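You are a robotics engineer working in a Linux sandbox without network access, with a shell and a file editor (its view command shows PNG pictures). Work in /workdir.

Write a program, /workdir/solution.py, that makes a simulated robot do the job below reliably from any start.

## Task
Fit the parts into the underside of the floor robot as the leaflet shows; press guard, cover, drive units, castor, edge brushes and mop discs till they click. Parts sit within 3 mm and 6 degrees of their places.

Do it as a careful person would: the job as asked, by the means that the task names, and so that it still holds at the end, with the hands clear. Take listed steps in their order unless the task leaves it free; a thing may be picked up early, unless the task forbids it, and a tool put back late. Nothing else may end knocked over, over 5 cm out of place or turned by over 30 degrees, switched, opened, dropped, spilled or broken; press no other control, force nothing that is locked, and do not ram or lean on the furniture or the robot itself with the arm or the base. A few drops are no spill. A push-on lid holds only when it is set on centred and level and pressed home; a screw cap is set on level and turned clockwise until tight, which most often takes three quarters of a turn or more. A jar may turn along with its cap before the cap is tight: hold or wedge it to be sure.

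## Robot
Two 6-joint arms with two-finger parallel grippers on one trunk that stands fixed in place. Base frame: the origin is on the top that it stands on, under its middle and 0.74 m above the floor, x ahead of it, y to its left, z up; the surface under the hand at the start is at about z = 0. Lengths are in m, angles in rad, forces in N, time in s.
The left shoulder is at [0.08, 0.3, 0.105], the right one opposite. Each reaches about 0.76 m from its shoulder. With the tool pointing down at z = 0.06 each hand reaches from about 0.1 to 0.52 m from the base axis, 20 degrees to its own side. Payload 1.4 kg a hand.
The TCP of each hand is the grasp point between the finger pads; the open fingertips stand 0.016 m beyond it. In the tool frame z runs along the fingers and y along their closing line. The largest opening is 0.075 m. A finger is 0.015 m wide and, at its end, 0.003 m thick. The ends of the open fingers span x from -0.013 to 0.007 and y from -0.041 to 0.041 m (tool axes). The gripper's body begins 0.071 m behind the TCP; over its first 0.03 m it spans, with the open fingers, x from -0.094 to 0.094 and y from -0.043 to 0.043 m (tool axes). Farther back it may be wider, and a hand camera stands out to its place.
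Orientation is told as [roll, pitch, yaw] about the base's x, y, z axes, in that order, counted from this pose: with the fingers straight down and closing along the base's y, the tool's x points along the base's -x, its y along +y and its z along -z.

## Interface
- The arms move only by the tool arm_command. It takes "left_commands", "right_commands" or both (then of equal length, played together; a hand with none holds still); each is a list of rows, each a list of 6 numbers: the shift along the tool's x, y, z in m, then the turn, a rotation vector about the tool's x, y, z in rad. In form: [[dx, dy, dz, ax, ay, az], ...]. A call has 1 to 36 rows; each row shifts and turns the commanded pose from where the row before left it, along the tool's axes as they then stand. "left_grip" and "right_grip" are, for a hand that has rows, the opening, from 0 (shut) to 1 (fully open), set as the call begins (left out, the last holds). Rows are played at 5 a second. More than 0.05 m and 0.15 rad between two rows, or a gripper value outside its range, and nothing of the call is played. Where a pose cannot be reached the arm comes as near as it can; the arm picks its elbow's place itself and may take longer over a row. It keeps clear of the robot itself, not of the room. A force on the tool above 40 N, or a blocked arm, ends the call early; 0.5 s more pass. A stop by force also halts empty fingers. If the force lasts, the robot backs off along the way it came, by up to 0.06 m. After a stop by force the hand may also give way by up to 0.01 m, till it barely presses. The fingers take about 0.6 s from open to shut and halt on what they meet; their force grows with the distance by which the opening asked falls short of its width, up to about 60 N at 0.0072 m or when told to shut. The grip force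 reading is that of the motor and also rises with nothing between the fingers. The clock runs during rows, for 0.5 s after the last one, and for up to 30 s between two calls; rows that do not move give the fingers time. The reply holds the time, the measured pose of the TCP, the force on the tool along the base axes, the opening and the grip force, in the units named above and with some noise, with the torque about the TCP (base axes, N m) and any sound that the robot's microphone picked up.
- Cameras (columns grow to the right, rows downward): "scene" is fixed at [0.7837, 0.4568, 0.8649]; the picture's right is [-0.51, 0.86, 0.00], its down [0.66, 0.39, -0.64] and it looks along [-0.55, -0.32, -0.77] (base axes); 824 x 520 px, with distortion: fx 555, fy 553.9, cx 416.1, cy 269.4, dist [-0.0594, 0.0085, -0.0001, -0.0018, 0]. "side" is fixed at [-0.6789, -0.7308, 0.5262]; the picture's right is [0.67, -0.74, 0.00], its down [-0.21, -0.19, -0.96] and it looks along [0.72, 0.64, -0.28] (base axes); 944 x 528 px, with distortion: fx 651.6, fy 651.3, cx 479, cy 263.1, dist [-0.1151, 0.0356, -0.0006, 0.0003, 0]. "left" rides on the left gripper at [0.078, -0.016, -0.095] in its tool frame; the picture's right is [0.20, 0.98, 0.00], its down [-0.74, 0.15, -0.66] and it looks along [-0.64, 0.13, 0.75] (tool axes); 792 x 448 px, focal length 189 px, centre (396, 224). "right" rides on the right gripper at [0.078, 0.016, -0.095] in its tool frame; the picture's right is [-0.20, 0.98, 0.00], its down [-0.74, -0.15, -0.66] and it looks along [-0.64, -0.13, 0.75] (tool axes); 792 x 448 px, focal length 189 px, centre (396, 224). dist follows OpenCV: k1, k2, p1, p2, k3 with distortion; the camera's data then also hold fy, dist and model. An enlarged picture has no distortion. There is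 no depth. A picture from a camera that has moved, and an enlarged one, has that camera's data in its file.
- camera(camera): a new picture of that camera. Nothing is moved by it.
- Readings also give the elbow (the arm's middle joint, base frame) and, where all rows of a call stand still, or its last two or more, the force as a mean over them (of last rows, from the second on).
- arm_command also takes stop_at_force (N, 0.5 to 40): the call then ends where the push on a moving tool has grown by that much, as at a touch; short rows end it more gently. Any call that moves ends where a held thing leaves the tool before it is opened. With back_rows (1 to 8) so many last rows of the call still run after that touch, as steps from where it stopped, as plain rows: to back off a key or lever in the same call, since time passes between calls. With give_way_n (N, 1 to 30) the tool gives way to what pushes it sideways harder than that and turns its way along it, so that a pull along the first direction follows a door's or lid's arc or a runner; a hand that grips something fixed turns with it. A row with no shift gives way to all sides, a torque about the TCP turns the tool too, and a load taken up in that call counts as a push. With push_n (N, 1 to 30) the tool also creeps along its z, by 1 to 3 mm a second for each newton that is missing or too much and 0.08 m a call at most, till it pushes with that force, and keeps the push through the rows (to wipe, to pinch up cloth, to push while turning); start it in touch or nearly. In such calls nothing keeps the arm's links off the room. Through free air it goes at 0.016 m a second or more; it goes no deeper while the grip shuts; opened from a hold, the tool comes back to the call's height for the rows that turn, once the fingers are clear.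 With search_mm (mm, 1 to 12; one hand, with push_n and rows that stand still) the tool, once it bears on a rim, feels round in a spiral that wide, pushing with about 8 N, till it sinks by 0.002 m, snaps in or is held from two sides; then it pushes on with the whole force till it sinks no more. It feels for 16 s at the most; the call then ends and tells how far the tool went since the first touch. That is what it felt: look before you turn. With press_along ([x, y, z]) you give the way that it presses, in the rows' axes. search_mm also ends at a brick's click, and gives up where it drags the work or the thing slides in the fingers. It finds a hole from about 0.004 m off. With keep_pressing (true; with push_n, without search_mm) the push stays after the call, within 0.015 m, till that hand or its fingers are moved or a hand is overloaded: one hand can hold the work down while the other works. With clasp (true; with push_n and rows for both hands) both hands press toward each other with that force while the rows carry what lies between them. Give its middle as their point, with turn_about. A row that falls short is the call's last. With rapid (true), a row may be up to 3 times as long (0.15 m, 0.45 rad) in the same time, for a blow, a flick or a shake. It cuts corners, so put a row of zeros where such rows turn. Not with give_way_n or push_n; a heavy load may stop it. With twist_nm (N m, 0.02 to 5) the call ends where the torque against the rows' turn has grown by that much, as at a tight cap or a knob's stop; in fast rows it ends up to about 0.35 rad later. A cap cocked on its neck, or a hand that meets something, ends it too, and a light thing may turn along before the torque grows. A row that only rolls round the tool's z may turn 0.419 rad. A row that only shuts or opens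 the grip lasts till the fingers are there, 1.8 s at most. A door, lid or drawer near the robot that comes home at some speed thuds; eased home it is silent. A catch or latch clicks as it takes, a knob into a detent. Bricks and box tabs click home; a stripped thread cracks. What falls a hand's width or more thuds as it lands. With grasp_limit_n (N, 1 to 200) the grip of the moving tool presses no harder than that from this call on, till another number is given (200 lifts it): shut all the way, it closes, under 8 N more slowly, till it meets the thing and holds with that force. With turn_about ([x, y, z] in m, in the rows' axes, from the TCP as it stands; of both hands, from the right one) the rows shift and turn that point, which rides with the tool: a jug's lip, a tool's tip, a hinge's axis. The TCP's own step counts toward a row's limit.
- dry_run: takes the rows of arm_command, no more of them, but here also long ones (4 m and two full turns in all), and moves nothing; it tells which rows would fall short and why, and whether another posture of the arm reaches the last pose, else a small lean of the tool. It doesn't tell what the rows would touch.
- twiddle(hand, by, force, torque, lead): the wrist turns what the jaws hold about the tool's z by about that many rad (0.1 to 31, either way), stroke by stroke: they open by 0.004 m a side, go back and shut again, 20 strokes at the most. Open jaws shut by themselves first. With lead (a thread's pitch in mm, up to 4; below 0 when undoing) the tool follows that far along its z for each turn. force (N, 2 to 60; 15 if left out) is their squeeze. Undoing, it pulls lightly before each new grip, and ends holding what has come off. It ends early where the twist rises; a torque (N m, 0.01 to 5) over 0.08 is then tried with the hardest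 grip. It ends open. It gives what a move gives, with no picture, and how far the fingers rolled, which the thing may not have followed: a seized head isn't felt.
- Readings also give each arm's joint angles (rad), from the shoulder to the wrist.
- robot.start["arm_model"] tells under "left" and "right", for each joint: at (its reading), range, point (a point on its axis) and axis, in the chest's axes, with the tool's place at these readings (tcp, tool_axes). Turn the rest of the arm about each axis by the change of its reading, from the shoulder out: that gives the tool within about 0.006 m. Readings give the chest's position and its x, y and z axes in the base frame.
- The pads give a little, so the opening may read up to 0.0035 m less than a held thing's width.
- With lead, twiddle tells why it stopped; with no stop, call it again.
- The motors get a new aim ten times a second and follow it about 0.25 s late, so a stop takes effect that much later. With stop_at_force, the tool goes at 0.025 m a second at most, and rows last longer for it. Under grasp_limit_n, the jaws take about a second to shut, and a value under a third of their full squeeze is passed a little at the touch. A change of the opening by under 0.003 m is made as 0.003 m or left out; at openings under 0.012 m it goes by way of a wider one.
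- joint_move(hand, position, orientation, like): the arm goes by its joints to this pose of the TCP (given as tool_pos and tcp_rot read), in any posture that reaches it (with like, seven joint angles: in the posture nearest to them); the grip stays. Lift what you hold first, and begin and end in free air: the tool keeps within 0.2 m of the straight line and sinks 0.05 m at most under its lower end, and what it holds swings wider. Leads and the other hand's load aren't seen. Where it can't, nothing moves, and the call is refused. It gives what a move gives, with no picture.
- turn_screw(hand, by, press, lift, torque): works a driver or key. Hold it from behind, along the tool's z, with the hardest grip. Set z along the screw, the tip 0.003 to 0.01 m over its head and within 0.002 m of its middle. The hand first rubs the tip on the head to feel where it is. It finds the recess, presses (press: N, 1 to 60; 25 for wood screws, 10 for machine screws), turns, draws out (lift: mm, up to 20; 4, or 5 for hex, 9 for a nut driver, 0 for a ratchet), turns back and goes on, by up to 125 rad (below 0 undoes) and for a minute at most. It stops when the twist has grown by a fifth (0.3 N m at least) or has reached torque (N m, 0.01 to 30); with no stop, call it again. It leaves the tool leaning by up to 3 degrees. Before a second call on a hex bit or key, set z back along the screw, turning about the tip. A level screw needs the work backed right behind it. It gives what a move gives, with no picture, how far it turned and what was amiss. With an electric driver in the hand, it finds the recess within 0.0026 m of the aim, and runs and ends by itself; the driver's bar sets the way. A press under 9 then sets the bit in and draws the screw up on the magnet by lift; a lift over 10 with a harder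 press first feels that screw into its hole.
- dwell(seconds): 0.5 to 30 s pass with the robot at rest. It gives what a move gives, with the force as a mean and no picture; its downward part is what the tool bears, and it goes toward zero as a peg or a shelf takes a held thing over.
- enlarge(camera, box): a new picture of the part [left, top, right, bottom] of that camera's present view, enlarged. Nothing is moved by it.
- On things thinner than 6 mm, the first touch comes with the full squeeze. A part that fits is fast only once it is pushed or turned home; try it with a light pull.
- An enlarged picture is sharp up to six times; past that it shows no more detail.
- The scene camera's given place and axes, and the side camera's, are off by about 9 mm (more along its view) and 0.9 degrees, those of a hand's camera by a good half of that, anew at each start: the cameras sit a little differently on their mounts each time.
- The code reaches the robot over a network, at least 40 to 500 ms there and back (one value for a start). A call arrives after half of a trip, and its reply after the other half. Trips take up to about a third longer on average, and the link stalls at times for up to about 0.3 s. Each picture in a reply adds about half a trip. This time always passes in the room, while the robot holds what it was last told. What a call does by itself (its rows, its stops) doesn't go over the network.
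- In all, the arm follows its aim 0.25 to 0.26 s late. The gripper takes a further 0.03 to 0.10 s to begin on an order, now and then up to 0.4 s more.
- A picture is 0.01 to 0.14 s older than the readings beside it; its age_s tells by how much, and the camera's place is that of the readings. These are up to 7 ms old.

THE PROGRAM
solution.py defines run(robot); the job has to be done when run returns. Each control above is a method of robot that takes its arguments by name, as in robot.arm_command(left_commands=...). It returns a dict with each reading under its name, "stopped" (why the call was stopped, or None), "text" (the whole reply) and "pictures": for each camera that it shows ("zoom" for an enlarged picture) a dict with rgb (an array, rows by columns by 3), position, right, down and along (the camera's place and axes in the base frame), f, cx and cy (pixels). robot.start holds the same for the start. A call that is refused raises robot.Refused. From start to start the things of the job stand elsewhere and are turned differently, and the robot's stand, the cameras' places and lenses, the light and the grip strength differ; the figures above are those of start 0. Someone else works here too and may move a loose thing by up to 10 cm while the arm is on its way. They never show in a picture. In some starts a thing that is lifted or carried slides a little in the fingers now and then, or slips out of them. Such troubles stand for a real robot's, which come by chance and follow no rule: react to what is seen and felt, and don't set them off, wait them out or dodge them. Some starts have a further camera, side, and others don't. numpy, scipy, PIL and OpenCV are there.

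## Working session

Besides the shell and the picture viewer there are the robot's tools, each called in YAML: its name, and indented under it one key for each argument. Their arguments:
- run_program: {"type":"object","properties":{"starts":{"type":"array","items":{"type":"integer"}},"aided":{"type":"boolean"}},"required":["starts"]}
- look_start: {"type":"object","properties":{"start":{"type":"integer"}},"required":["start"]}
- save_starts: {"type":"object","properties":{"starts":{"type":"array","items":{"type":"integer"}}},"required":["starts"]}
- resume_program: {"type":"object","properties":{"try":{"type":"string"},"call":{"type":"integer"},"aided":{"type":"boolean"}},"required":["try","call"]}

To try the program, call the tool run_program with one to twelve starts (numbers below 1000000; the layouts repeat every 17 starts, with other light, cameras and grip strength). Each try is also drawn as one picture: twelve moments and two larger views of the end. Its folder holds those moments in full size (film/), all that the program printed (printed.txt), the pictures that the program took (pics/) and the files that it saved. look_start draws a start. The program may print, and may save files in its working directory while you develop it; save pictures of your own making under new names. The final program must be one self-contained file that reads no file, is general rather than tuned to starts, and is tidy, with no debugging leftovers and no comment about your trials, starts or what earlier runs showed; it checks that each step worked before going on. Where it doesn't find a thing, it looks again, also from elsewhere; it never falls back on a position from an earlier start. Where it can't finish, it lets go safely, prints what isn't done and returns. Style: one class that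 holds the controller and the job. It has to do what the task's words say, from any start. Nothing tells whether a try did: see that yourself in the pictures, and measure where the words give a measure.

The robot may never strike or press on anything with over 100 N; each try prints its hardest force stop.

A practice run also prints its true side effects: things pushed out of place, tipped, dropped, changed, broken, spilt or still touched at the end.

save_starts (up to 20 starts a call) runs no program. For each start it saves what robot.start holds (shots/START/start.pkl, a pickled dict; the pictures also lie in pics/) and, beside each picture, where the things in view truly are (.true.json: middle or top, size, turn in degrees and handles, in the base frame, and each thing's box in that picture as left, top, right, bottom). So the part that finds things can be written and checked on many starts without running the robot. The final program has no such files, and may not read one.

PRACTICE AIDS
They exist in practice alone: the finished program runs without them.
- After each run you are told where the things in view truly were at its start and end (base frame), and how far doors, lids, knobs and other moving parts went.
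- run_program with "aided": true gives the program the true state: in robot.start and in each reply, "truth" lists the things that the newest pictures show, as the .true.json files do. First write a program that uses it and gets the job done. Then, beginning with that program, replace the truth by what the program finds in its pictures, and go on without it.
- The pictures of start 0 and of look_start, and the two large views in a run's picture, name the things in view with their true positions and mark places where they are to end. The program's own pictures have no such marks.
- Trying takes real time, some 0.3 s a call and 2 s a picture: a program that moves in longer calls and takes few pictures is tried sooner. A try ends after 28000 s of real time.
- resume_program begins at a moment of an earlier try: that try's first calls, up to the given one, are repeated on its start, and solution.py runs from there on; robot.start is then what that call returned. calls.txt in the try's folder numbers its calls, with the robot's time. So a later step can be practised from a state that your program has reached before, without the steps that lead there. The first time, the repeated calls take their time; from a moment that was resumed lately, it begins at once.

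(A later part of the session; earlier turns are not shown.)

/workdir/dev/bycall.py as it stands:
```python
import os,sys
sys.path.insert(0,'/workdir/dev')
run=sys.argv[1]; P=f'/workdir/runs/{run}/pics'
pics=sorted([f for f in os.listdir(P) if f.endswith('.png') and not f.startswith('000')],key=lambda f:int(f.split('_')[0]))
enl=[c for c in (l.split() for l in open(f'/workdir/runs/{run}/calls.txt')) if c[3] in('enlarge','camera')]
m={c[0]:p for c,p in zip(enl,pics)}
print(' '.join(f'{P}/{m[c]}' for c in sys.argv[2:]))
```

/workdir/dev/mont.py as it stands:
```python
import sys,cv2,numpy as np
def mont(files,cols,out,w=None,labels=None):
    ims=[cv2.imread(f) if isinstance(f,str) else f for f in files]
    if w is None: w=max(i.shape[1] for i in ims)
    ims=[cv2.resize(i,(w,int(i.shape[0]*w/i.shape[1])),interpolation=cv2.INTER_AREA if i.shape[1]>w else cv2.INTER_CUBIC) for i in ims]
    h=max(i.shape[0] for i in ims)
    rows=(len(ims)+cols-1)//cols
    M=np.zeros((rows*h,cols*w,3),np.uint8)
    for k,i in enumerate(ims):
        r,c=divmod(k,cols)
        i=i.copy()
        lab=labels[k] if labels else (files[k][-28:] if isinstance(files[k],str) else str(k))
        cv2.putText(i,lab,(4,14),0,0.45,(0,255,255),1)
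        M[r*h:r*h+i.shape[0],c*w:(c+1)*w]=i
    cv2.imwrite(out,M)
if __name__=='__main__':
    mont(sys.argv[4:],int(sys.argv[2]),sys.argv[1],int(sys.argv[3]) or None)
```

run_program:
  starts: [359,360,361,362,363,364,365,366,367,368,369,370]

```text
start 359: the program ran to its end; ended at 1447 s after 729 calls; force stops 0; side effects: none; picture: runs/047_start359/film.png
truly, at the start (base frame, m): floor robot middle [0.342, -0.017, 0.049], turned 95.0 degrees; brush roller middle [0.45, 0.24, 0.028], turned -90.0 degrees; battery pack middle [0.3, 0.185, 0.028], turned -90.0 degrees; dust box middle [0.33, -0.24, 0.029], turned -90.0 degrees; filter cassette middle [0.428, -0.411, 0.022], turned -55.0 degrees; roller guard middle [0.375, 0.24, 0.019], turned -90.0 degrees; battery cover middle [0.03, 0.135, 0.006], turned -140.0 degrees; drive unit middle [0.435, -0.22, 0.039], turned -90.0 degrees; edge brush middle [0.287, 0.27, 0.023], turned -4.0 degrees; mop disc middle [0.182, -0.225, 0.023], turned -99.0 degrees; drive unit middle [0.414, -0.292, 0.026], turned 30.0 degrees; edge brush middle [0.195, 0.346, 0.023], turned 104.0 degrees; mop disc middle [0.213, -0.342, 0.023], turned -123.0 degrees; ball castor middle [0.326, -0.503, 0.014], turned 74.0 degrees; floor robot board middle [0.335, -0.03, 0.006], turned -90.0 degrees; floor robot leaflet middle [0.605, -0.03, 0.133], turned -90.0 degrees
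truly, at the end (base frame, m): floor robot middle [0.342, -0.017, 0.049], turned 95.0 degrees; brush roller middle [0.344, -0.017, 0.076], turned 94.0 degrees; battery pack middle [0.274, -0.022, 0.066], turned -85.0 degrees; dust box middle [0.421, -0.01, 0.067], turned -85.0 degrees; filter cassette middle [0.421, -0.011, 0.084], turned 95.0 degrees; roller guard middle [0.344, -0.017, 0.081], turned -86.0 degrees; battery cover middle [0.274, -0.022, 0.08], turned -85.0 degrees; drive unit middle [0.355, -0.124, 0.077], turned -86.0 degrees; edge brush middle [0.246, 0.056, 0.085], turned -60.0 degrees; mop disc middle [0.429, -0.079, 0.085], turned 84.0 degrees; drive unit middle [0.337, 0.091, 0.077], turned -85.0 degrees; edge brush middle [0.26, -0.103, 0.085], turned -129.0 degrees; mop disc middle [0.418, 0.058, 0.085], turned -12.0 degrees; ball castor middle [0.226, -0.026, 0.073], turned 16.0 degrees; grey goods tray middle [0.082, -0.33, -0.099], turned -90.0 degrees
truly, parts that move: teal card box right side turns from 90 (shut) to 0 (open) degrees: 0 at the start, 0 to 0 on the way, 0 at the end; teal card box right front ear turns from 90 (shut) to 0 (open) degrees: -0 at the start, -0 to -0 on the way, -0 at the end; teal card box right lid wing turns from 90 (shut) to 0 (open) degrees: 0 at the start, 0 to 0 on the way, 0 at the end; teal card box right back ear turns from 90 (shut) to 0 (open) degrees: 0 at the start, 0 to 0 on the way, 0 at the end
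All parts are fitted.

start 360: the program ran to its end; ended at 1521 s after 722 calls; force stops 0; side effects: none; picture: runs/047_start360/film.png
truly, at the start (base frame, m): floor robot middle [0.343, 0.17, 0.049], turned -90.0 degrees; brush roller middle [0.505, 0.442, 0.025], turned -155.0 degrees; battery pack middle [0.3, 0.385, 0.028], turned -90.0 degrees; dust box middle [0.33, -0.04, 0.029], turned -90.0 degrees; filter cassette middle [0.345, -0.147, 0.022], turned -157.0 degrees; roller guard middle [0.375, 0.44, 0.019], turned -90.0 degrees; battery cover middle [0.207, 0.362, 0.018], turned -163.0 degrees; drive unit middle [0.435, -0.02, 0.039], turned -90.0 degrees; edge brush middle [0.306, 0.521, 0.023], turned 83.0 degrees; mop disc middle [0.199, -0.17, 0.023], turned 79.0 degrees; drive unit middle [0.414, -0.218, 0.026], turned -94.0 degrees; edge brush middle [0.187, 0.51, 0.023], turned -169.0 degrees; mop disc middle [0.123, -0.046, 0.011], turned 61.0 degrees; ball castor middle [0.487, -0.131, 0.026], turned 67.0 degrees; floor robot board middle [0.335, 0.17, 0.006], turned -90.0 degrees; floor robot leaflet middle [0.605, 0.17, 0.133], turned -90.0 degrees
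truly, at the end (base frame, m): floor robot middle [0.343, 0.17, 0.049], turned -90.0 degrees; brush roller middle [0.341, 0.17, 0.076], turned -90.0 degrees; battery pack middle [0.411, 0.17, 0.066], turned -90.0 degrees; dust box middle [0.263, 0.17, 0.067], turned -90.0 degrees; filter cassette middle [0.263, 0.17, 0.084], turned -90.0 degrees; roller guard middle [0.341, 0.17, 0.081], turned -90.0 degrees; battery cover middle [0.411, 0.17, 0.08], turned -90.0 degrees; drive unit middle [0.339, 0.062, 0.077], turned -90.0 degrees; edge brush middle [0.42, 0.091, 0.085], turned -134.0 degrees; mop disc middle [0.261, 0.239, 0.085], turned 138.0 degrees; drive unit middle [0.339, 0.278, 0.077], turned -90.0 degrees; edge brush middle [0.431, 0.248, 0.085], turned 39.0 degrees; mop disc middle [0.261, 0.101, 0.085], turned -5.0 degrees; ball castor middle [0.459, 0.17, 0.073], turned 98.0 degrees; floor robot board middle [0.335, 0.17, 0.006], turned -90.0 degrees
All parts are fitted.

start 361: the program ran to its end; ended at 2141 s after 916 calls; force stops 0; side effects: none; picture: runs/047_start361/film.png
truly, at the start (base frame, m): floor robot middle [0.339, 0.09, 0.049], turned -90.0 degrees; brush roller middle [0.444, 0.361, 0.028], turned -90.0 degrees; battery pack middle [0.295, 0.305, 0.028], turned -90.0 degrees; dust box middle [0.327, -0.12, 0.029], turned -90.0 degrees; filter cassette middle [0.385, -0.209, 0.022], turned -96.0 degrees; roller guard middle [0.367, 0.402, 0.019], turned 86.0 degrees; battery cover middle [0.02, 0.159, 0.006], turned -113.0 degrees; drive unit middle [0.432, -0.099, 0.039], turned -90.0 degrees; edge brush middle [0.286, 0.436, 0.023], turned 77.0 degrees; mop disc middle [0.143, -0.219, 0.011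], turned -110.0 degrees; drive unit middle [0.466, -0.151, 0.026], turned 74.0 degrees; edge brush middle [0.175, 0.46, 0.023], turned -58.0 degrees; mop disc middle [0.24, -0.138, 0.023], turned 76.0 degrees; ball castor middle [0.508, -0.345, 0.014], turned -71.0 degrees; floor robot board middle [0.331, 0.09, 0.006], turned -90.0 degrees; floor robot leaflet middle [0.605, 0.07, 0.133], turned -90.0 degrees
truly, at the end (base frame, m): floor robot middle [0.339, 0.09, 0.049], turned -90.0 degrees; brush roller middle [0.337, 0.09, 0.076], turned -89.0 degrees; battery pack middle [0.407, 0.091, 0.066], turned -89.0 degrees; dust box middle [0.26, 0.09, 0.067], turned -90.0 degrees; filter cassette middle [0.26, 0.089, 0.084], turned -90.0 degrees; roller guard middle [0.337, 0.09, 0.081], turned 90.0 degrees; battery cover middle [0.407, 0.091, 0.08], turned -89.0 degrees; drive unit middle [0.336, -0.018, 0.077], turned -89.0 degrees; edge brush middle [0.423, -0.001, 0.085], turned 1.0 degrees; mop disc middle [0.257, 0.159, 0.085], turned -8.0 degrees; drive unit middle [0.334, 0.198, 0.077], turned -90.0 degrees; edge brush middle [0.418, 0.168, 0.085], turned -30.0 degrees; mop disc middle [0.258, 0.021, 0.085], turned 91.0 degrees; ball castor middle [0.455, 0.091, 0.073], turned -107.0 degrees
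truly, parts that move: teal card box right side turns from 90 (shut) to 0 (open) degrees: 0 at the start, 0 to 0 on the way, 0 at the end; teal card box right lid wing turns from 90 (shut) to 0 (open) degrees: 0 at the start, 0 to 0 on the way, 0 at the end; teal card box right front ear turns from 90 (shut) to 0 (open) degrees: -0 at the start, -0 to -0 on the way, -0 at the end; teal card box right back ear turns from 90 (shut) to 0 (open) degrees: 0 at the start, 0 to 0 on the way, 0 at the end
All parts are fitted.

start 362: the program ran to its end; ended at 1758 s after 744 calls; force stops 0; side effects: none; picture: runs/047_start362/film.png
truly, at the start (base frame, m): floor robot middle [0.343, -0.23, 0.049], turned -90.0 degrees; brush roller middle [0.45, 0.04, 0.028], turned -90.0 degrees; battery pack middle [0.29, 0.014, 0.028], turned 12.0 degrees; dust box middle [0.361, -0.416, 0.029], turned 90.0 degrees; filter cassette middle [0.376, -0.502, 0.022], turned -109.0 degrees; roller guard middle [0.374, 0.078, 0.019], turned 95.0 degrees; battery cover middle [0.165, -0.007, 0.016], turned -17.0 degrees; drive unit middle [0.435, -0.42, 0.039], turned -90.0 degrees; edge brush middle [0.287, 0.1, 0.023], turned -90.0 degrees; mop disc middle [0.128, -0.479, 0.011], turned 54.0 degrees; drive unit middle [0.322, -0.625, 0.026], turned -87.0 degrees; edge brush middle [0.136, 0.093, 0.011], turned 149.0 degrees; mop disc middle [0.223, -0.474, 0.023], turned -40.0 degrees; ball castor middle [0.61, -0.57, 0.014], turned -3.0 degrees; floor robot board middle [0.335, -0.23, 0.006], turned -90.0 degrees; floor robot leaflet middle [0.605, -0.23, 0.133], turned -90.0 degrees
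truly, at the end (base frame, m): floor robot middle [0.343, -0.23, 0.049], turned -90.0 degrees; brush roller middle [0.341, -0.23, 0.076], turned -90.0 degrees; battery pack middle [0.41, -0.23, 0.066], turned -90.0 degrees; dust box middle [0.263, -0.23, 0.067], turned -90.0 degrees; filter cassette middle [0.263, -0.229, 0.084], turned 90.0 degrees; roller guard middle [0.341, -0.23, 0.081], turned 90.0 degrees; battery cover middle [0.411, -0.23, 0.08], turned -90.0 degrees; drive unit middle [0.339, -0.338, 0.077], turned -90.0 degrees; edge brush middle [0.427, -0.154, 0.085], turned 5.0 degrees; mop disc middle [0.261, -0.161, 0.085], turned 178.0 degrees; drive unit middle [0.339, -0.122, 0.077], turned 90.0 degrees; edge brush middle [0.433, -0.318, 0.085], turned 62.0 degrees; mop disc middle [0.261, -0.299, 0.085], turned 39.0 degrees; ball castor middle [0.459, -0.23, 0.073], turned 11.0 degrees; floor robot board middle [0.335, -0.23, 0.006], turned -90.0 degrees
All parts are fitted.

start 363: the program ran to its end; ended at 1747 s after 816 calls; force stops 0; side effects: none; picture: runs/047_start363/film.png
truly, at the start (base frame, m): floor robot middle [0.342, 0.193, 0.049], turned -90.0 degrees; brush roller middle [0.498, 0.512, 0.026], turned -58.0 degrees; battery pack middle [0.302, 0.43, 0.028], turned 77.0 degrees; dust box middle [0.33, -0.017, 0.029], turned -90.0 degrees; filter cassette middle [0.359, -0.139, 0.022], turned 104.0 degrees; roller guard middle [0.373, 0.463, 0.019], turned -90.0 degrees; battery cover middle [0.133, 0.429, 0.012], turned -26.0 degrees; drive unit middle [0.458, 0.013, 0.026], turned 58.0 degrees; edge brush middle [0.285, 0.523, 0.023], turned -90.0 degrees; mop disc middle [0.141, -0.033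, 0.011], turned 106.0 degrees; drive unit middle [0.485, -0.159, 0.026], turned -50.0 degrees; edge brush middle [0.15, 0.54, 0.013], turned 8.0 degrees; mop disc middle [0.165, -0.154, 0.019], turned -110.0 degrees; ball castor middle [0.298, -0.091, 0.026], turned 77.0 degrees
truly, at the end (base frame, m): floor robot middle [0.342, 0.193, 0.049], turned -90.0 degrees; brush roller middle [0.339, 0.193, 0.076], turned -90.0 degrees; battery pack middle [0.41, 0.194, 0.066], turned 91.0 degrees; dust box middle [0.262, 0.193, 0.067], turned -90.0 degrees; filter cassette middle [0.262, 0.193, 0.084], turned 90.0 degrees; roller guard middle [0.34, 0.193, 0.081], turned -90.0 degrees; battery cover middle [0.41, 0.193, 0.08], turned 91.0 degrees; drive unit middle [0.337, 0.301, 0.077], turned 90.0 degrees; edge brush middle [0.421, 0.116, 0.085], turned -150.0 degrees; mop disc middle [0.26, 0.124, 0.085], turned 31.0 degrees; drive unit middle [0.338, 0.085, 0.077], turned 91.0 degrees; edge brush middle [0.423, 0.285, 0.085], turned -167.0 degrees; mop disc middle [0.26, 0.262, 0.085], turned -22.0 degrees; ball castor middle [0.458, 0.194, 0.073], turned 93.0 degrees; floor robot board middle [0.334, 0.193, 0.006], turned -90.0 degrees
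All parts are fitted.

start 364: the program ran to its end; ended at 1983 s after 865 calls; force stops 0; side effects: none; picture: runs/047_start364/film.png
truly, at the start (base frame, m): floor robot middle [0.343, -0.23, 0.049], turned -90.0 degrees; brush roller middle [0.465, 0.099, 0.028], turned -63.0 degrees; battery pack middle [0.3, -0.015, 0.028], turned -90.0 degrees; dust box middle [0.33, -0.44, 0.029], turned -90.0 degrees; filter cassette middle [0.316, -0.626, 0.02], turned 25.0 degrees; roller guard middle [0.375, 0.04, 0.019], turned -90.0 degrees; battery cover middle [0.135, -0.03, 0.012], turned 32.0 degrees; drive unit middle [0.401, -0.436, 0.026], turned -171.0 degrees; edge brush middle [0.287, 0.1, 0.023], turned -90.0 degrees; mop disc middle [0.129, -0.487, 0.011], turned 80.0 degrees; drive unit middle [0.511, -0.489, 0.022], turned 0.0 degrees; edge brush middle [0.132, 0.119, 0.011], turned -35.0 degrees; mop disc middle [0.224, -0.506, 0.023], turned -47.0 degrees; ball castor middle [0.433, -0.599, 0.026], turned -7.0 degrees; floor robot board middle [0.335, -0.23, 0.006], turned -90.0 degrees; floor robot leaflet middle [0.605, -0.23, 0.133], turned -90.0 degrees
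truly, at the end (base frame, m): floor robot middle [0.343, -0.23, 0.049], turned -90.0 degrees; brush roller middle [0.341, -0.23, 0.076], turned -90.0 degrees; battery pack middle [0.411, -0.23, 0.066], turned 90.0 degrees; dust box middle [0.262, -0.23, 0.067], turned 90.0 degrees; filter cassette middle [0.262, -0.23, 0.084], turned 90.0 degrees; roller guard middle [0.341, -0.23, 0.081], turned -90.0 degrees; battery cover middle [0.411, -0.23, 0.08], turned -90.0 degrees; drive unit middle [0.339, -0.338, 0.077], turned 90.0 degrees; edge brush middle [0.42, -0.141, 0.085], turned -134.0 degrees; mop disc middle [0.261, -0.161, 0.085], turned -176.0 degrees; drive unit middle [0.339, -0.122, 0.077], turned 90.0 degrees; edge brush middle [0.421, -0.308, 0.085], turned -138.0 degrees; mop disc middle [0.261, -0.299, 0.085], turned -31.0 degrees; ball castor middle [0.459, -0.23, 0.073], turned 172.0 degrees; floor robot board middle [0.335, -0.23, 0.006], turned -90.0 degrees
truly, parts that move: teal card box right side turns from 90 (shut) to 0 (open) degrees: 0 at the start, 0 to 0 on the way, 0 at the end; teal card box right front ear turns from 90 (shut) to 0 (open) degrees: -0 at the start, -0 to -0 on the way, -0 at the end; teal card box right back ear turns from 90 (shut) to 0 (open) degrees: 0 at the start, 0 to 0 on the way, 0 at the end
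Trying again: the fingers do not get around the drive unit.
All parts are fitted.

start 365: the program ran to its end; ended at 1800 s after 904 calls; force stops 0; side effects: none; picture: runs/047_start365/film.png
truly, at the start (base frame, m): floor robot middle [0.343, -0.13, 0.049], turned -90.0 degrees; brush roller middle [0.486, 0.168, 0.027], turned 127.0 degrees; battery pack middle [0.297, 0.118, 0.028], turned -173.0 degrees; dust box middle [0.33, -0.34, 0.029], turned -90.0 degrees; filter cassette middle [0.338, -0.513, 0.022], turned -16.0 degrees; roller guard middle [0.383, 0.182, 0.019], turned 92.0 degrees; battery cover middle [0.166, 0.137, 0.016], turned 46.0 degrees; drive unit middle [0.42, -0.324, 0.026], turned -8.0 degrees; edge brush middle [0.302, 0.219, 0.023], turned 108.0 degrees; mop disc middle [0.235, -0.335, 0.023], turned -90.0 degrees; drive unit middle [0.336, -0.426, 0.026], turned -6.0 degrees; edge brush middle [0.144, -0.008, 0.013], turned -151.0 degrees; mop disc middle [0.187, -0.412, 0.023], turned 169.0 degrees; ball castor middle [0.452, -0.511, 0.026], turned 104.0 degrees; floor robot board middle [0.335, -0.13, 0.006], turned -90.0 degrees
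truly, at the end (base frame, m): floor robot middle [0.343, -0.13, 0.049], turned -90.0 degrees; brush roller middle [0.341, -0.13, 0.076], turned -90.0 degrees; battery pack middle [0.411, -0.13, 0.066], turned -90.0 degrees; dust box middle [0.264, -0.13, 0.067], turned 90.0 degrees; filter cassette middle [0.264, -0.13, 0.084], turned 90.0 degrees; roller guard middle [0.341, -0.13, 0.081], turned 90.0 degrees; battery cover middle [0.411, -0.13, 0.08], turned -91.0 degrees; drive unit middle [0.339, -0.022, 0.077], turned 89.0 degrees; edge brush middle [0.432, -0.051, 0.085], turned 46.0 degrees; mop disc middle [0.261, -0.061, 0.085], turned -2.0 degrees; drive unit middle [0.339, -0.238, 0.077], turned 90.0 degrees; edge brush middle [0.432, -0.219, 0.085], turned 45.0 degrees; mop disc middle [0.261, -0.199, 0.085], turned 168.0 degrees; ball castor middle [0.459, -0.13, 0.073], turned 26.0 degrees; floor robot board middle [0.335, -0.13, 0.006], turned -90.0 degrees
Trying again: the roller guard is not where it was.
All parts are fitted.

start 366: the program ran to its end; ended at 1357 s after 700 calls; force stops 0; side effects: none; picture: runs/047_start366/film.png
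truly, at the start (base frame, m): floor robot middle [0.343, 0.17, 0.049], turned -90.0 degrees; brush roller middle [0.49, 0.524, 0.027], turned -22.0 degrees; battery pack middle [0.3, 0.385, 0.028], turned -90.0 degrees; dust box middle [0.33, -0.04, 0.029], turned -90.0 degrees; filter cassette middle [0.309, -0.198, 0.022], turned -85.0 degrees; roller guard middle [0.375, 0.44, 0.019], turned -90.0 degrees; battery cover middle [0.163, 0.4, 0.015], turned 68.0 degrees; drive unit middle [0.454, -0.052, 0.026], turned -101.0 degrees; edge brush middle [0.303, 0.558, 0.023], turned -96.0 degrees; mop disc middle [0.235, -0.035, 0.023], turned -90.0 degrees; drive unit middle [0.388, -0.09, 0.026], turned 177.0 degrees; edge brush middle [0.157, 0.571, 0.014], turned 174.0 degrees; mop disc middle [0.137, -0.031, 0.011], turned 176.0 degrees; ball castor middle [0.458, -0.168, 0.026], turned 176.0 degrees
truly, at the end (base frame, m): floor robot middle [0.343, 0.17, 0.049], turned -90.0 degrees; brush roller middle [0.341, 0.17, 0.076], turned -90.0 degrees; battery pack middle [0.411, 0.17, 0.066], turned -90.0 degrees; dust box middle [0.264, 0.17, 0.067], turned -90.0 degrees; filter cassette middle [0.263, 0.171, 0.084], turned -90.0 degrees; roller guard middle [0.341, 0.17, 0.081], turned -90.0 degrees; battery cover middle [0.411, 0.17, 0.08], turned 90.0 degrees; drive unit middle [0.339, 0.062, 0.077], turned -90.0 degrees; edge brush middle [0.42, 0.091, 0.085], turned -127.0 degrees; mop disc middle [0.261, 0.101, 0.085], turned -77.0 degrees; drive unit middle [0.339, 0.278, 0.077], turned 90.0 degrees; edge brush middle [0.429, 0.247, 0.085], turned 18.0 degrees; mop disc middle [0.261, 0.239, 0.085], turned 101.0 degrees; ball castor middle [0.459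, 0.17, 0.073], turned -66.0 degrees; floor robot board middle [0.335, 0.17, 0.006], turned -90.0 degrees
All parts are fitted.

start 367: the program ran to its end; ended at 1712 s after 793 calls; force stops 0; side effects: none; picture: runs/047_start367/film.png
truly, at the start (base frame, m): floor robot middle [0.343, -0.23, 0.049], turned -90.0 degrees; brush roller middle [0.45, 0.04, 0.028], turned -90.0 degrees; battery pack middle [0.3, -0.015, 0.028], turned -90.0 degrees; dust box middle [0.33, -0.44, 0.029], turned -90.0 degrees; filter cassette middle [0.344, -0.591, 0.022], turned 16.0 degrees; roller guard middle [0.375, 0.04, 0.019], turned -90.0 degrees; battery cover middle [0.072, -0.111, 0.006], turned -47.0 degrees; drive unit middle [0.435, -0.42, 0.039], turned -90.0 degrees; edge brush middle [0.287, 0.1, 0.023], turned -90.0 degrees; mop disc middle [0.197, -0.445, 0.023], turned -150.0 degrees; drive unit middle [0.429, -0.634, 0.023], turned -90.0 degrees; edge brush middle [0.161, 0.095, 0.016], turned -26.0 degrees; mop disc middle [0.222, -0.544, 0.023], turned -36.0 degrees; ball castor middle [0.486, -0.549, 0.026], turned -127.0 degrees; floor robot board middle [0.335, -0.23, 0.006], turned -90.0 degrees
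truly, at the end (base frame, m): floor robot middle [0.343, -0.23, 0.049], turned -90.0 degrees; brush roller middle [0.341, -0.231, 0.076], turned -90.0 degrees; battery pack middle [0.41, -0.231, 0.066], turned 90.0 degrees; dust box middle [0.262, -0.23, 0.067], turned 90.0 degrees; filter cassette middle [0.262, -0.231, 0.084], turned 90.0 degrees; roller guard middle [0.341, -0.23, 0.081], turned -90.0 degrees; battery cover middle [0.411, -0.23, 0.08], turned -90.0 degrees; drive unit middle [0.339, -0.338, 0.077], turned -91.0 degrees; edge brush middle [0.424, -0.307, 0.085], turned -163.0 degrees; mop disc middle [0.261, -0.161, 0.085], turned -149.0 degrees; drive unit middle [0.339, -0.122, 0.077], turned 90.0 degrees; edge brush middle [0.425, -0.138, 0.085], turned -176.0 degrees; mop disc middle [0.261, -0.299, 0.085], turned 16.0 degrees; ball castor middle [0.459, -0.23, 0.073], turned 147.0 degrees; floor robot board middle [0.335, -0.23, 0.006], turned -90.0 degrees
Trying again: the right arm was stopped on its way.
Trying again: the drive unit is not where it was.
Trying again: the right arm was stopped on its way.
All parts are fitted.

start 368: the program ran to its end; ended at 1428 s after 759 calls; force stops 0; side effects: none; picture: runs/047_start368/film.png
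truly, at the start (base frame, m): floor robot middle [0.343, 0.17, 0.049], turned -90.0 degrees; brush roller middle [0.503, 0.521, 0.025], turned -61.0 degrees; battery pack middle [0.3, 0.385, 0.028], turned -90.0 degrees; dust box middle [0.337, -0.034, 0.029], turned -81.0 degrees; filter cassette middle [0.345, -0.126, 0.022], turned -52.0 degrees; roller guard middle [0.384, 0.447, 0.019], turned -96.0 degrees; battery cover middle [0.13, 0.066, 0.006], turned 81.0 degrees; drive unit middle [0.435, -0.02, 0.039], turned -90.0 degrees; edge brush middle [0.287, 0.5, 0.023], turned -90.0 degrees; mop disc middle [0.167, -0.031, 0.02], turned 116.0 degrees; drive unit middle [0.362, -0.232, 0.024], turned -90.0 degrees; edge brush middle [0.12, 0.46, 0.011], turned -125.0 degrees; mop disc middle [0.2, -0.146, 0.023], turned 126.0 degrees; ball castor middle [0.442, -0.1, 0.026], turned 127.0 degrees; floor robot board middle [0.335, 0.17, 0.006], turned -90.0 degrees; floor robot leaflet middle [0.609, 0.175, 0.133], turned -91.0 degrees
truly, at the end (base frame, m): floor robot middle [0.343, 0.17, 0.049], turned -90.0 degrees; brush roller middle [0.34, 0.171, 0.076], turned -90.0 degrees; battery pack middle [0.411, 0.17, 0.066], turned -90.0 degrees; dust box middle [0.263, 0.17, 0.067], turned -90.0 degrees; filter cassette middle [0.263, 0.17, 0.084], turned -91.0 degrees; roller guard middle [0.341, 0.17, 0.081], turned -90.0 degrees; battery cover middle [0.411, 0.17, 0.08], turned 90.0 degrees; drive unit middle [0.339, 0.278, 0.077], turned -90.0 degrees; edge brush middle [0.422, 0.079, 0.085], turned -31.0 degrees; mop disc middle [0.261, 0.101, 0.085], turned -180.0 degrees; drive unit middle [0.339, 0.062, 0.077], turned -89.0 degrees; edge brush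 middle [0.432, 0.259, 0.085], turned 134.0 degrees; mop disc middle [0.261, 0.239, 0.085], turned 53.0 degrees; ball castor middle [0.459, 0.17, 0.073], turned -155.0 degrees; floor robot board middle [0.335, 0.17, 0.006], turned -90.0 degrees
All parts are fitted.

start 369: the program ran to its end; ended at 1789 s after 763 calls; force stops 0; side effects: none; picture: runs/047_start369/film.png
truly, at the start (base frame, m): floor robot middle [0.343, -0.23, 0.049], turned -90.0 degrees; brush roller middle [0.481, 0.084, 0.027], turned -144.0 degrees; battery pack middle [0.3, -0.015, 0.028], turned -90.0 degrees; dust box middle [0.352, -0.446, 0.029], turned -92.0 degrees; filter cassette middle [0.355, -0.575, 0.022], turned -23.0 degrees; roller guard middle [0.375, 0.04, 0.019], turned -90.0 degrees; battery cover middle [0.082, -0.117, 0.006], turned 99.0 degrees; drive unit middle [0.451, -0.433, 0.026], turned 103.0 degrees; edge brush middle [0.287, 0.1, 0.023], turned -90.0 degrees; mop disc middle [0.14, -0.511, 0.011], turned 76.0 degrees; drive unit middle [0.435, -0.49, 0.039], turned -90.0 degrees; edge brush middle [0.146, 0.042, 0.013], turned -23.0 degrees; mop disc middle [0.23, -0.488, 0.023], turned -168.0 degrees; ball castor middle [0.493, -0.567, 0.026], turned -121.0 degrees; scrubbing disc middle [-0.013, -0.54, -0.212], turned -90.0 degrees; scrubbing disc middle [-0.013, -0.45, -0.212], turned -90.0 degrees
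truly, at the end (base frame, m): floor robot middle [0.343, -0.23, 0.049], turned -90.0 degrees; brush roller middle [0.341, -0.23, 0.076], turned -90.0 degrees; battery pack middle [0.411, -0.23, 0.066], turned -90.0 degrees; dust box middle [0.263, -0.23, 0.067], turned 90.0 degrees; filter cassette middle [0.262, -0.231, 0.084], turned 90.0 degrees; roller guard middle [0.341, -0.23, 0.081], turned -90.0 degrees; battery cover middle [0.411, -0.23, 0.08], turned -90.0 degrees; drive unit middle [0.339, -0.338, 0.077], turned 90.0 degrees; edge brush middle [0.42, -0.141, 0.085], turned -133.0 degrees; mop disc middle [0.261, -0.161, 0.085], turned 154.0 degrees; drive unit middle [0.339, -0.122, 0.077], turned 90.0 degrees; edge brush middle [0.421, -0.308, 0.085], turned -136.0 degrees; mop disc middle [0.261, -0.299, 0.085], turned -154.0 degrees; ball castor middle [0.459, -0.23, 0.073], turned 162.0 degrees; floor robot board middle [0.335, -0.23, 0.006], turned -90.0 degrees
truly, parts that move: teal card box right back ear turns from 90 (shut) to 0 (open) degrees: 0 at the start, 0 to 0 on the way, 0 at the end; teal card box right lid wing turns from 90 (shut) to 0 (open) degrees: 0 at the start, 0 to 0 on the way, 0 at the end; teal card box right front ear turns from 90 (shut) to 0 (open) degrees: -0 at the start, -0 to -0 on the way, -0 at the end; teal card box right side turns from 90 (shut) to 0 (open) degrees: 0 at the start, 0 to 0 on the way, 0 at the end
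Trying again: the battery cover is not where it was.
All parts are fitted.

start 370: the program ran to its end; ended at 4372 s after 1487 calls; force stops 0; side effects: robot castor on the floor; picture: runs/047_start370/film.png
truly, at the start (base frame, m): floor robot middle [0.343, 0.17, 0.049], turned -90.0 degrees; brush roller middle [0.466, 0.536, 0.027], turned -69.0 degrees; battery pack middle [0.287, 0.409, 0.028], turned -81.0 degrees; dust box middle [0.33, -0.04, 0.029], turned -90.0 degrees; filter cassette middle [0.327, -0.18, 0.022], turned 79.0 degrees; roller guard middle [0.375, 0.44, 0.019], turned -90.0 degrees; battery cover middle [0.095, 0.466, 0.006], turned -85.0 degrees; drive unit middle [0.482, -0.027, 0.026], turned 0.0 degrees; edge brush middle [0.297, 0.521, 0.023], turned 157.0 degrees; mop disc middle [0.251, -0.03, 0.023], turned -15.0 degrees; drive unit middle [0.411, -0.084, 0.026], turned 29.0 degrees; edge brush middle [0.205, 0.364, 0.023], turned 151.0 degrees; mop disc middle [0.192, -0.144, 0.023], turned -63.0 degrees; ball castor middle [0.47, -0.13, 0.026], turned -132.0 degrees; teal card box right front ear middle [-0.027, 0.363, -0.103], turned to -0.0 degrees (shut 90.0, open 0.0); thumb nut middle [-0.028, 0.505, -0.22], turned -90.0 degrees
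truly, at the end (base frame, m): floor robot middle [0.343, 0.17, 0.049], turned -90.0 degrees; brush roller middle [0.341, 0.17, 0.076], turned -90.0 degrees; battery pack middle [0.411, 0.171, 0.066], turned 90.0 degrees; dust box middle [0.33, -0.039, 0.029], turned -90.0 degrees; filter cassette middle [0.327, -0.18, 0.022], turned 79.0 degrees; roller guard middle [0.341, 0.17, 0.081], turned -90.0 degrees; battery cover middle [0.411, 0.17, 0.08], turned -90.0 degrees; drive unit middle [0.339, 0.062, 0.077], turned 90.0 degrees; edge brush middle [0.297, 0.521, 0.023], turned 157.0 degrees; mop disc middle [0.251, -0.03, 0.023], turned -15.0 degrees; drive unit middle [0.339, 0.278, 0.077], turned 90.0 degrees; edge brush middle [0.204, 0.362, 0.023], turned 150.0 degrees; mop disc middle [0.192, -0.144, 0.023], turned -63.0 degrees; ball castor middle [1.596, -0.769, -0.726], turned 136.0 degrees; floor robot board middle [0.335, 0.17, 0.006], turned -90.0 degrees
truly, parts that move: teal card box right front ear turns from 90 (shut) to 0 (open) degrees: -0 at the start, -0 to -0 on the way, -0 at the end; teal card box right side turns from 90 (shut) to 0 (open) degrees: 0 at the start, 0 to 0 on the way, 0 at the end; teal card box right back ear turns from 90 (shut) to 0 (open) degrees: 0 at the start, 0 to 0 on the way, 0 at the end
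Trying again: the left arm was stopped on its way.
Trying again: the drive unit may lie otherwise than it seemed.
Trying again: the drive unit cannot be brought to its place as it lies.
Trying again: the drive unit is not where it was.
Trying again: the fingers do not get around the drive unit.
Trying again: the drive unit is not held as it should be.
Trying again: the drive unit is not held as it should be.
Trying again: the right arm was stopped on its way.
Trying again: the castor is not where it was.
Stopping: a castor was not found.
Not fitted: castor, dust box, filter, edge brush, edge brush, mop disc, mop disc.
```

```bash
cd /workdir && cp solution.py tmp/solution_047.py && cp -r dev/src tmp/src_047; awk '$1>330' runs/047_start370/calls.txt | awk '{printf "%s:%s%s ", $1,substr($4,1,1),(NR%10==0?"@"int($2):"")}' | cut -c1-5200; grep -v -E 'enlarge$|arm_command$|joint_move$' runs/047_start370/calls.txt | head
```

```text
331:a 332:e 333:a 334:a 335:a 336:a 337:a 338:a 339:j 340:a@966 341:a 342:a 343:e 344:a 345:e 346:a 347:a 348:a 349:e 350:a@987 351:a 352:e 353:e 354:a 355:a 356:a 357:a 358:a 359:e 360:e@998 361:a 362:e 363:e 364:a 365:a 366:a 367:a 368:e 369:e 370:a@1011 371:a 372:e 373:a 374:a 375:a 376:a 377:a 378:a 379:a 380:a@1024 381:a 382:a 383:a 384:e 385:e 386:a 387:j 388:a 389:a 390:a@1056 391:e 392:a 393:a 394:a 395:a 396:a 397:a 398:e 399:a 400:a@1068 401:a 402:a 403:a 404:a 405:e 406:a 407:a 408:a 409:a 410:a@1080 411:a 412:e 413:a 414:a 415:a 416:a 417:a 418:a 419:e 420:a@1091 421:a 422:a 423:a 424:a 425:a 426:e 427:j 428:a 429:a 430:e@1104 431:a 432:a 433:a 434:a 435:a 436:a 437:j 438:a 439:a 440:e@1129 441:a 442:a 443:a 444:a 445:a 446:a 447:e 448:a 449:a 450:a@1143 451:a 452:a 453:e 454:a 455:a 456:a 457:a 458:j 459:a 460:a@1179 461:a 462:a 463:e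 464:e 465:a 466:a 467:a 468:a 469:a 470:a@1197 471:a 472:a 473:e 474:e 475:a 476:j 477:a 478:e 479:a 480:e@1224 481:a 482:a 483:a 484:e 485:e 486:e 487:a 488:e 489:e 490:e@1256 491:a 492:a 493:e 494:e 495:e 496:a 497:a 498:a 499:a 500:j@1275 501:a 502:e 503:e 504:a 505:j 506:a 507:a 508:a 509:e 510:a@1303 511:e 512:a 513:a 514:e 515:e 516:e 517:a 518:j 519:a 520:e@1340 521:e 522:a 523:j 524:a 525:a 526:a 527:e 528:a 529:a 530:e@1366 531:a 532:a 533:e 534:e 535:e 536:a 537:e 538:e 539:e 540:a@1407 541:a 542:e 543:e 544:e 545:a 546:a 547:j 548:a 549:e 550:e@1425 551:a 552:j 553:a 554:a 555:a 556:e 557:a 558:e 559:a 560:a@1466 561:e 562:e 563:e 564:a 565:a 566:a 567:e 568:e 569:e 570:a@1491 571:a 572:e 573:e 574:e 575:a 576:a 577:a 578:a 579:a 580:j@1509 581:a 582:e 583:e 584:a 585:a 586:e 587:e 588:e 589:a 590:a@1549 591:j 592:a 593:e 594:e 595:e 596:a 597:a 598:e 599:e 600:e@1561 601:a 602:a 603:a 604:a 605:a 606:a 607:a 608:a 609:a 610:j@1581 611:a 612:a 613:a 614:e 615:e 616:a 617:a 618:j 619:a 620:a@1612 621:e 622:a 623:a 624:e 625:a 626:a 627:e 628:e 629:e 630:a@1646 631:a 632:e 633:a 634:a 635:a 636:a 637:a 638:a 639:a 640:a@1662 641:a 642:j 643:a 644:e 645:e 646:a 647:j 648:a 649:a 650:e@1685 651:a 652:a 653:e 654:a 655:a 656:e 657:a 658:a 659:a 660:e@1709 661:a 662:a 663:a 664:a 665:a 666:a 667:e 668:a 669:a 670:a@1726 671:a 672:j 673:a 674:j 675:a 676:e 677:e 678:a 679:j 680:a@1753 681:a 682:e 683:a 684:e 685:a 686:a 687:j 688:a 689:a 690:e@1796 691:a 692:a 693:e 694:a 695:a 696:a 697:e 698:a 699:a 700:a@1809 701:a 702:a 703:a 704:e 705:e 706:a 707:a 708:a 709:e 710:a@1834 711:a 712:a 713:a 714:a 715:a 716:a 717:a 718:e 719:a 720:e@1853 721:a 722:a 723:a 724:e 725:e 726:e 727:a 728:a 729:a 730:e@1869 731:e 732:a 733:a 734:a 735:a 736:e 737:e 738:a 739:a 740:a@1880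 741:a 742:a 743:a 744:e 745:e 746:a 747:a 748:e 749:a 750:a@1894 751:a 752:a 753:a 754:a 755:a 756:a 757:a 758:a 759:e 760:e@1907 761:a 762:j 763:a 764:a 765:e 766:e 767:e 768:a 769:a 770:j@1933 771:a 772:e 773:e 774:a 775:j 776:a 777:a 778:e 779:a 780:a@1957 781:e 782:a 783:a 784:e 785:a 786:e 787:a 788:a 789:e 790:a@1996 791:a 792:e 793:a 794:a 795:e 796:a 797:a 798:a 799:e 800:a@2030 801:j 802:a 803:e 804:a 805:a 806:e 807:a 808:a 809:a 810:e@2067 811:a 812:a 813:e 814:a 815:a 816:e 817:a 818:a 819:e 820:a@2101 821:e 822:a 823:j 824:a 825:e 826:a 827:a 828:e 829:a 830:a@2137 831:e 832:a 833:e 834:a 835:e 836:a 837:a 838:e 839:a 840:e@2166 841:a 842:e 843:a 844:j 845:a 846:e 847:a 848:e 849:a 850:e@2198 851:a 852:e 853:a 854:e 855:a 856:e 857:a 858:e 859:a 860:a@2226 861:e 862:a 863:a 864:a 865:e 866:a 867:e 868:a 869:e 870:a@2259 871:e 872:a 873:j 874:a 875:e 876:a 877:a 878:e 879:a 880:j@2288 881:a 882:e 883:a 884:a 885:a 886:e 887:a 888:j 889:a 890:a@2322 891:e 892:a 893:a 894:e 895:a 896:j 897:a 898:a 899:e 900:a@2355 901:e 902:a 903:a 904:a 905:e 906:a 907:e 908:a 909:a 910:e@2387 911:a 912:a 913:e 914:a 915:j 916:a 917:e 918:a 919:e 920:a@2422 921:a 922:e 923:a 924:j 925:a 926:e 927:a 928:a 929:e 930:a@2456 931:e 932:a 933:a 934:e 935:a 936:a 937:a 938:e 939:a 940:a@2494 941:a 942:e 943:a 944:e 945:a 946:a 947:e 948:a 949:a 950:e@2532 951:a 952:e 953:a 954:a 955:e 956:a 957:e 958:a 959:j 960:a@2569 961:e 962:a 963:e 964:a 965:e 966:a 967:e 968:a 969:e 970:a@2605 971:a 972:a 973:e 974:a 975:j 976:a 977:a 978:e 979:a 980:a@2638 981:e 982:a 983:j 984:a 985:a 986:a 987:e 988:a 989:a 990:j@2669 991:a 992:e 993:a 994:e 995:a 996:e 997:a 998:a 999:j 1000:a@2703 1001:e 1002:a 1003:e 1004:a 1005:a 1006:e 1007:a 1008:a 1009:e 1010:a@2747 1011:e 1012:a 1013:a 1014:e 1015:a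 1016:a 1017:j 1018:a 1019:e 1020:a@2782 1021:a 1022:e 1023:a 1024:e 1025:a 1026:a 1027:e 1028:a 1029:a 1030:e@2817 1031:a 1032:e 1033:a 1034:a 1035:e 1036:a 1037:a 1038:e 1039:a 1040:a@2852 1041:e 1042:a 1043:e 1044:a 1045:j 1046:a 1047:e 1048:a 1049:e 1050:a@2887 1051:j 1052:a 1053:e 1054:a 1055:a 1056:e 1057:a 1058:a 1059:j 1060:a@2924 1061:a 1062:e 1063:a 1064:e 1065:a 1066:a 1067:j 1068:a 1069:e 1070:a@2951 1071:a 1072:e 1073:a 1074:a 1075:a 1076:e 1077:a 1078:a 1079:e 1080:a@2988 1081:a 1082:e 1083:a 1084:e 1085:a 1086:j 1087:a 1088:e 1089:a 1090:a@3022 1091:e 1092:a 1093:j 1094:a 1095:e 1096:a 1097:e 1098:a 1099:a 1100:e@3056 1101:a 1102:e 1103:a 1104:e 1105:a 1106:e 1107:a 1108:a 1109:e 1110:a@3090 1111:e 1112:a 1113:a 1
```

View /workdir/runs/047_start370/film.png

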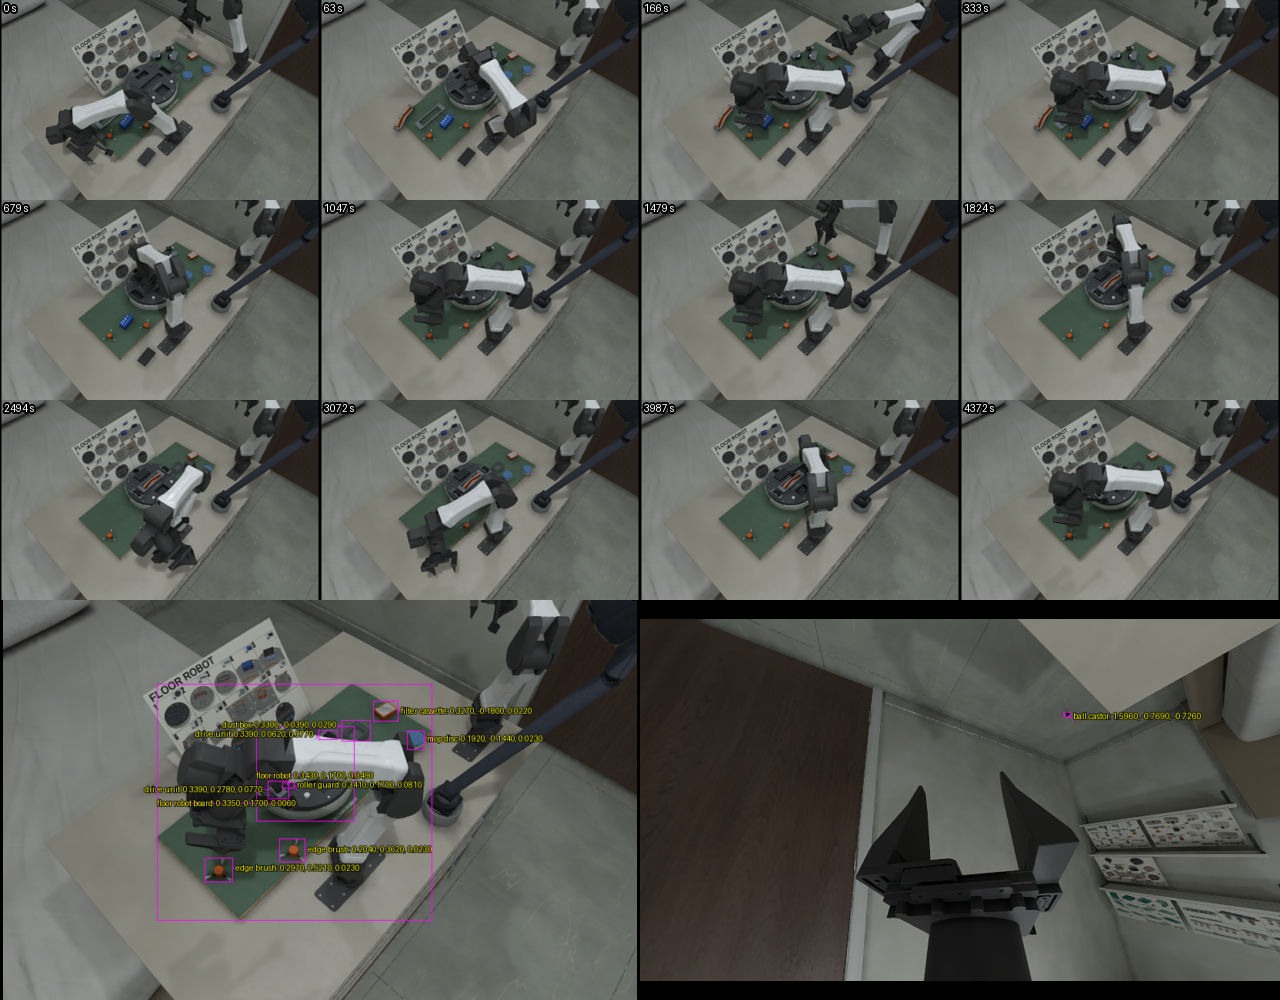

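```bash
cd /workdir && python dev/mont.py tmp/m.png 5 384 $(python dev/bycall.py 047_start370 440 447 453 463 473 478 480 484 493 509 511 514 527 530 533 542 556 558 561 572 586 593 598 621 624 632 650 660 667 682 684 690 765 778 781 )
```

```text
(no output)
```

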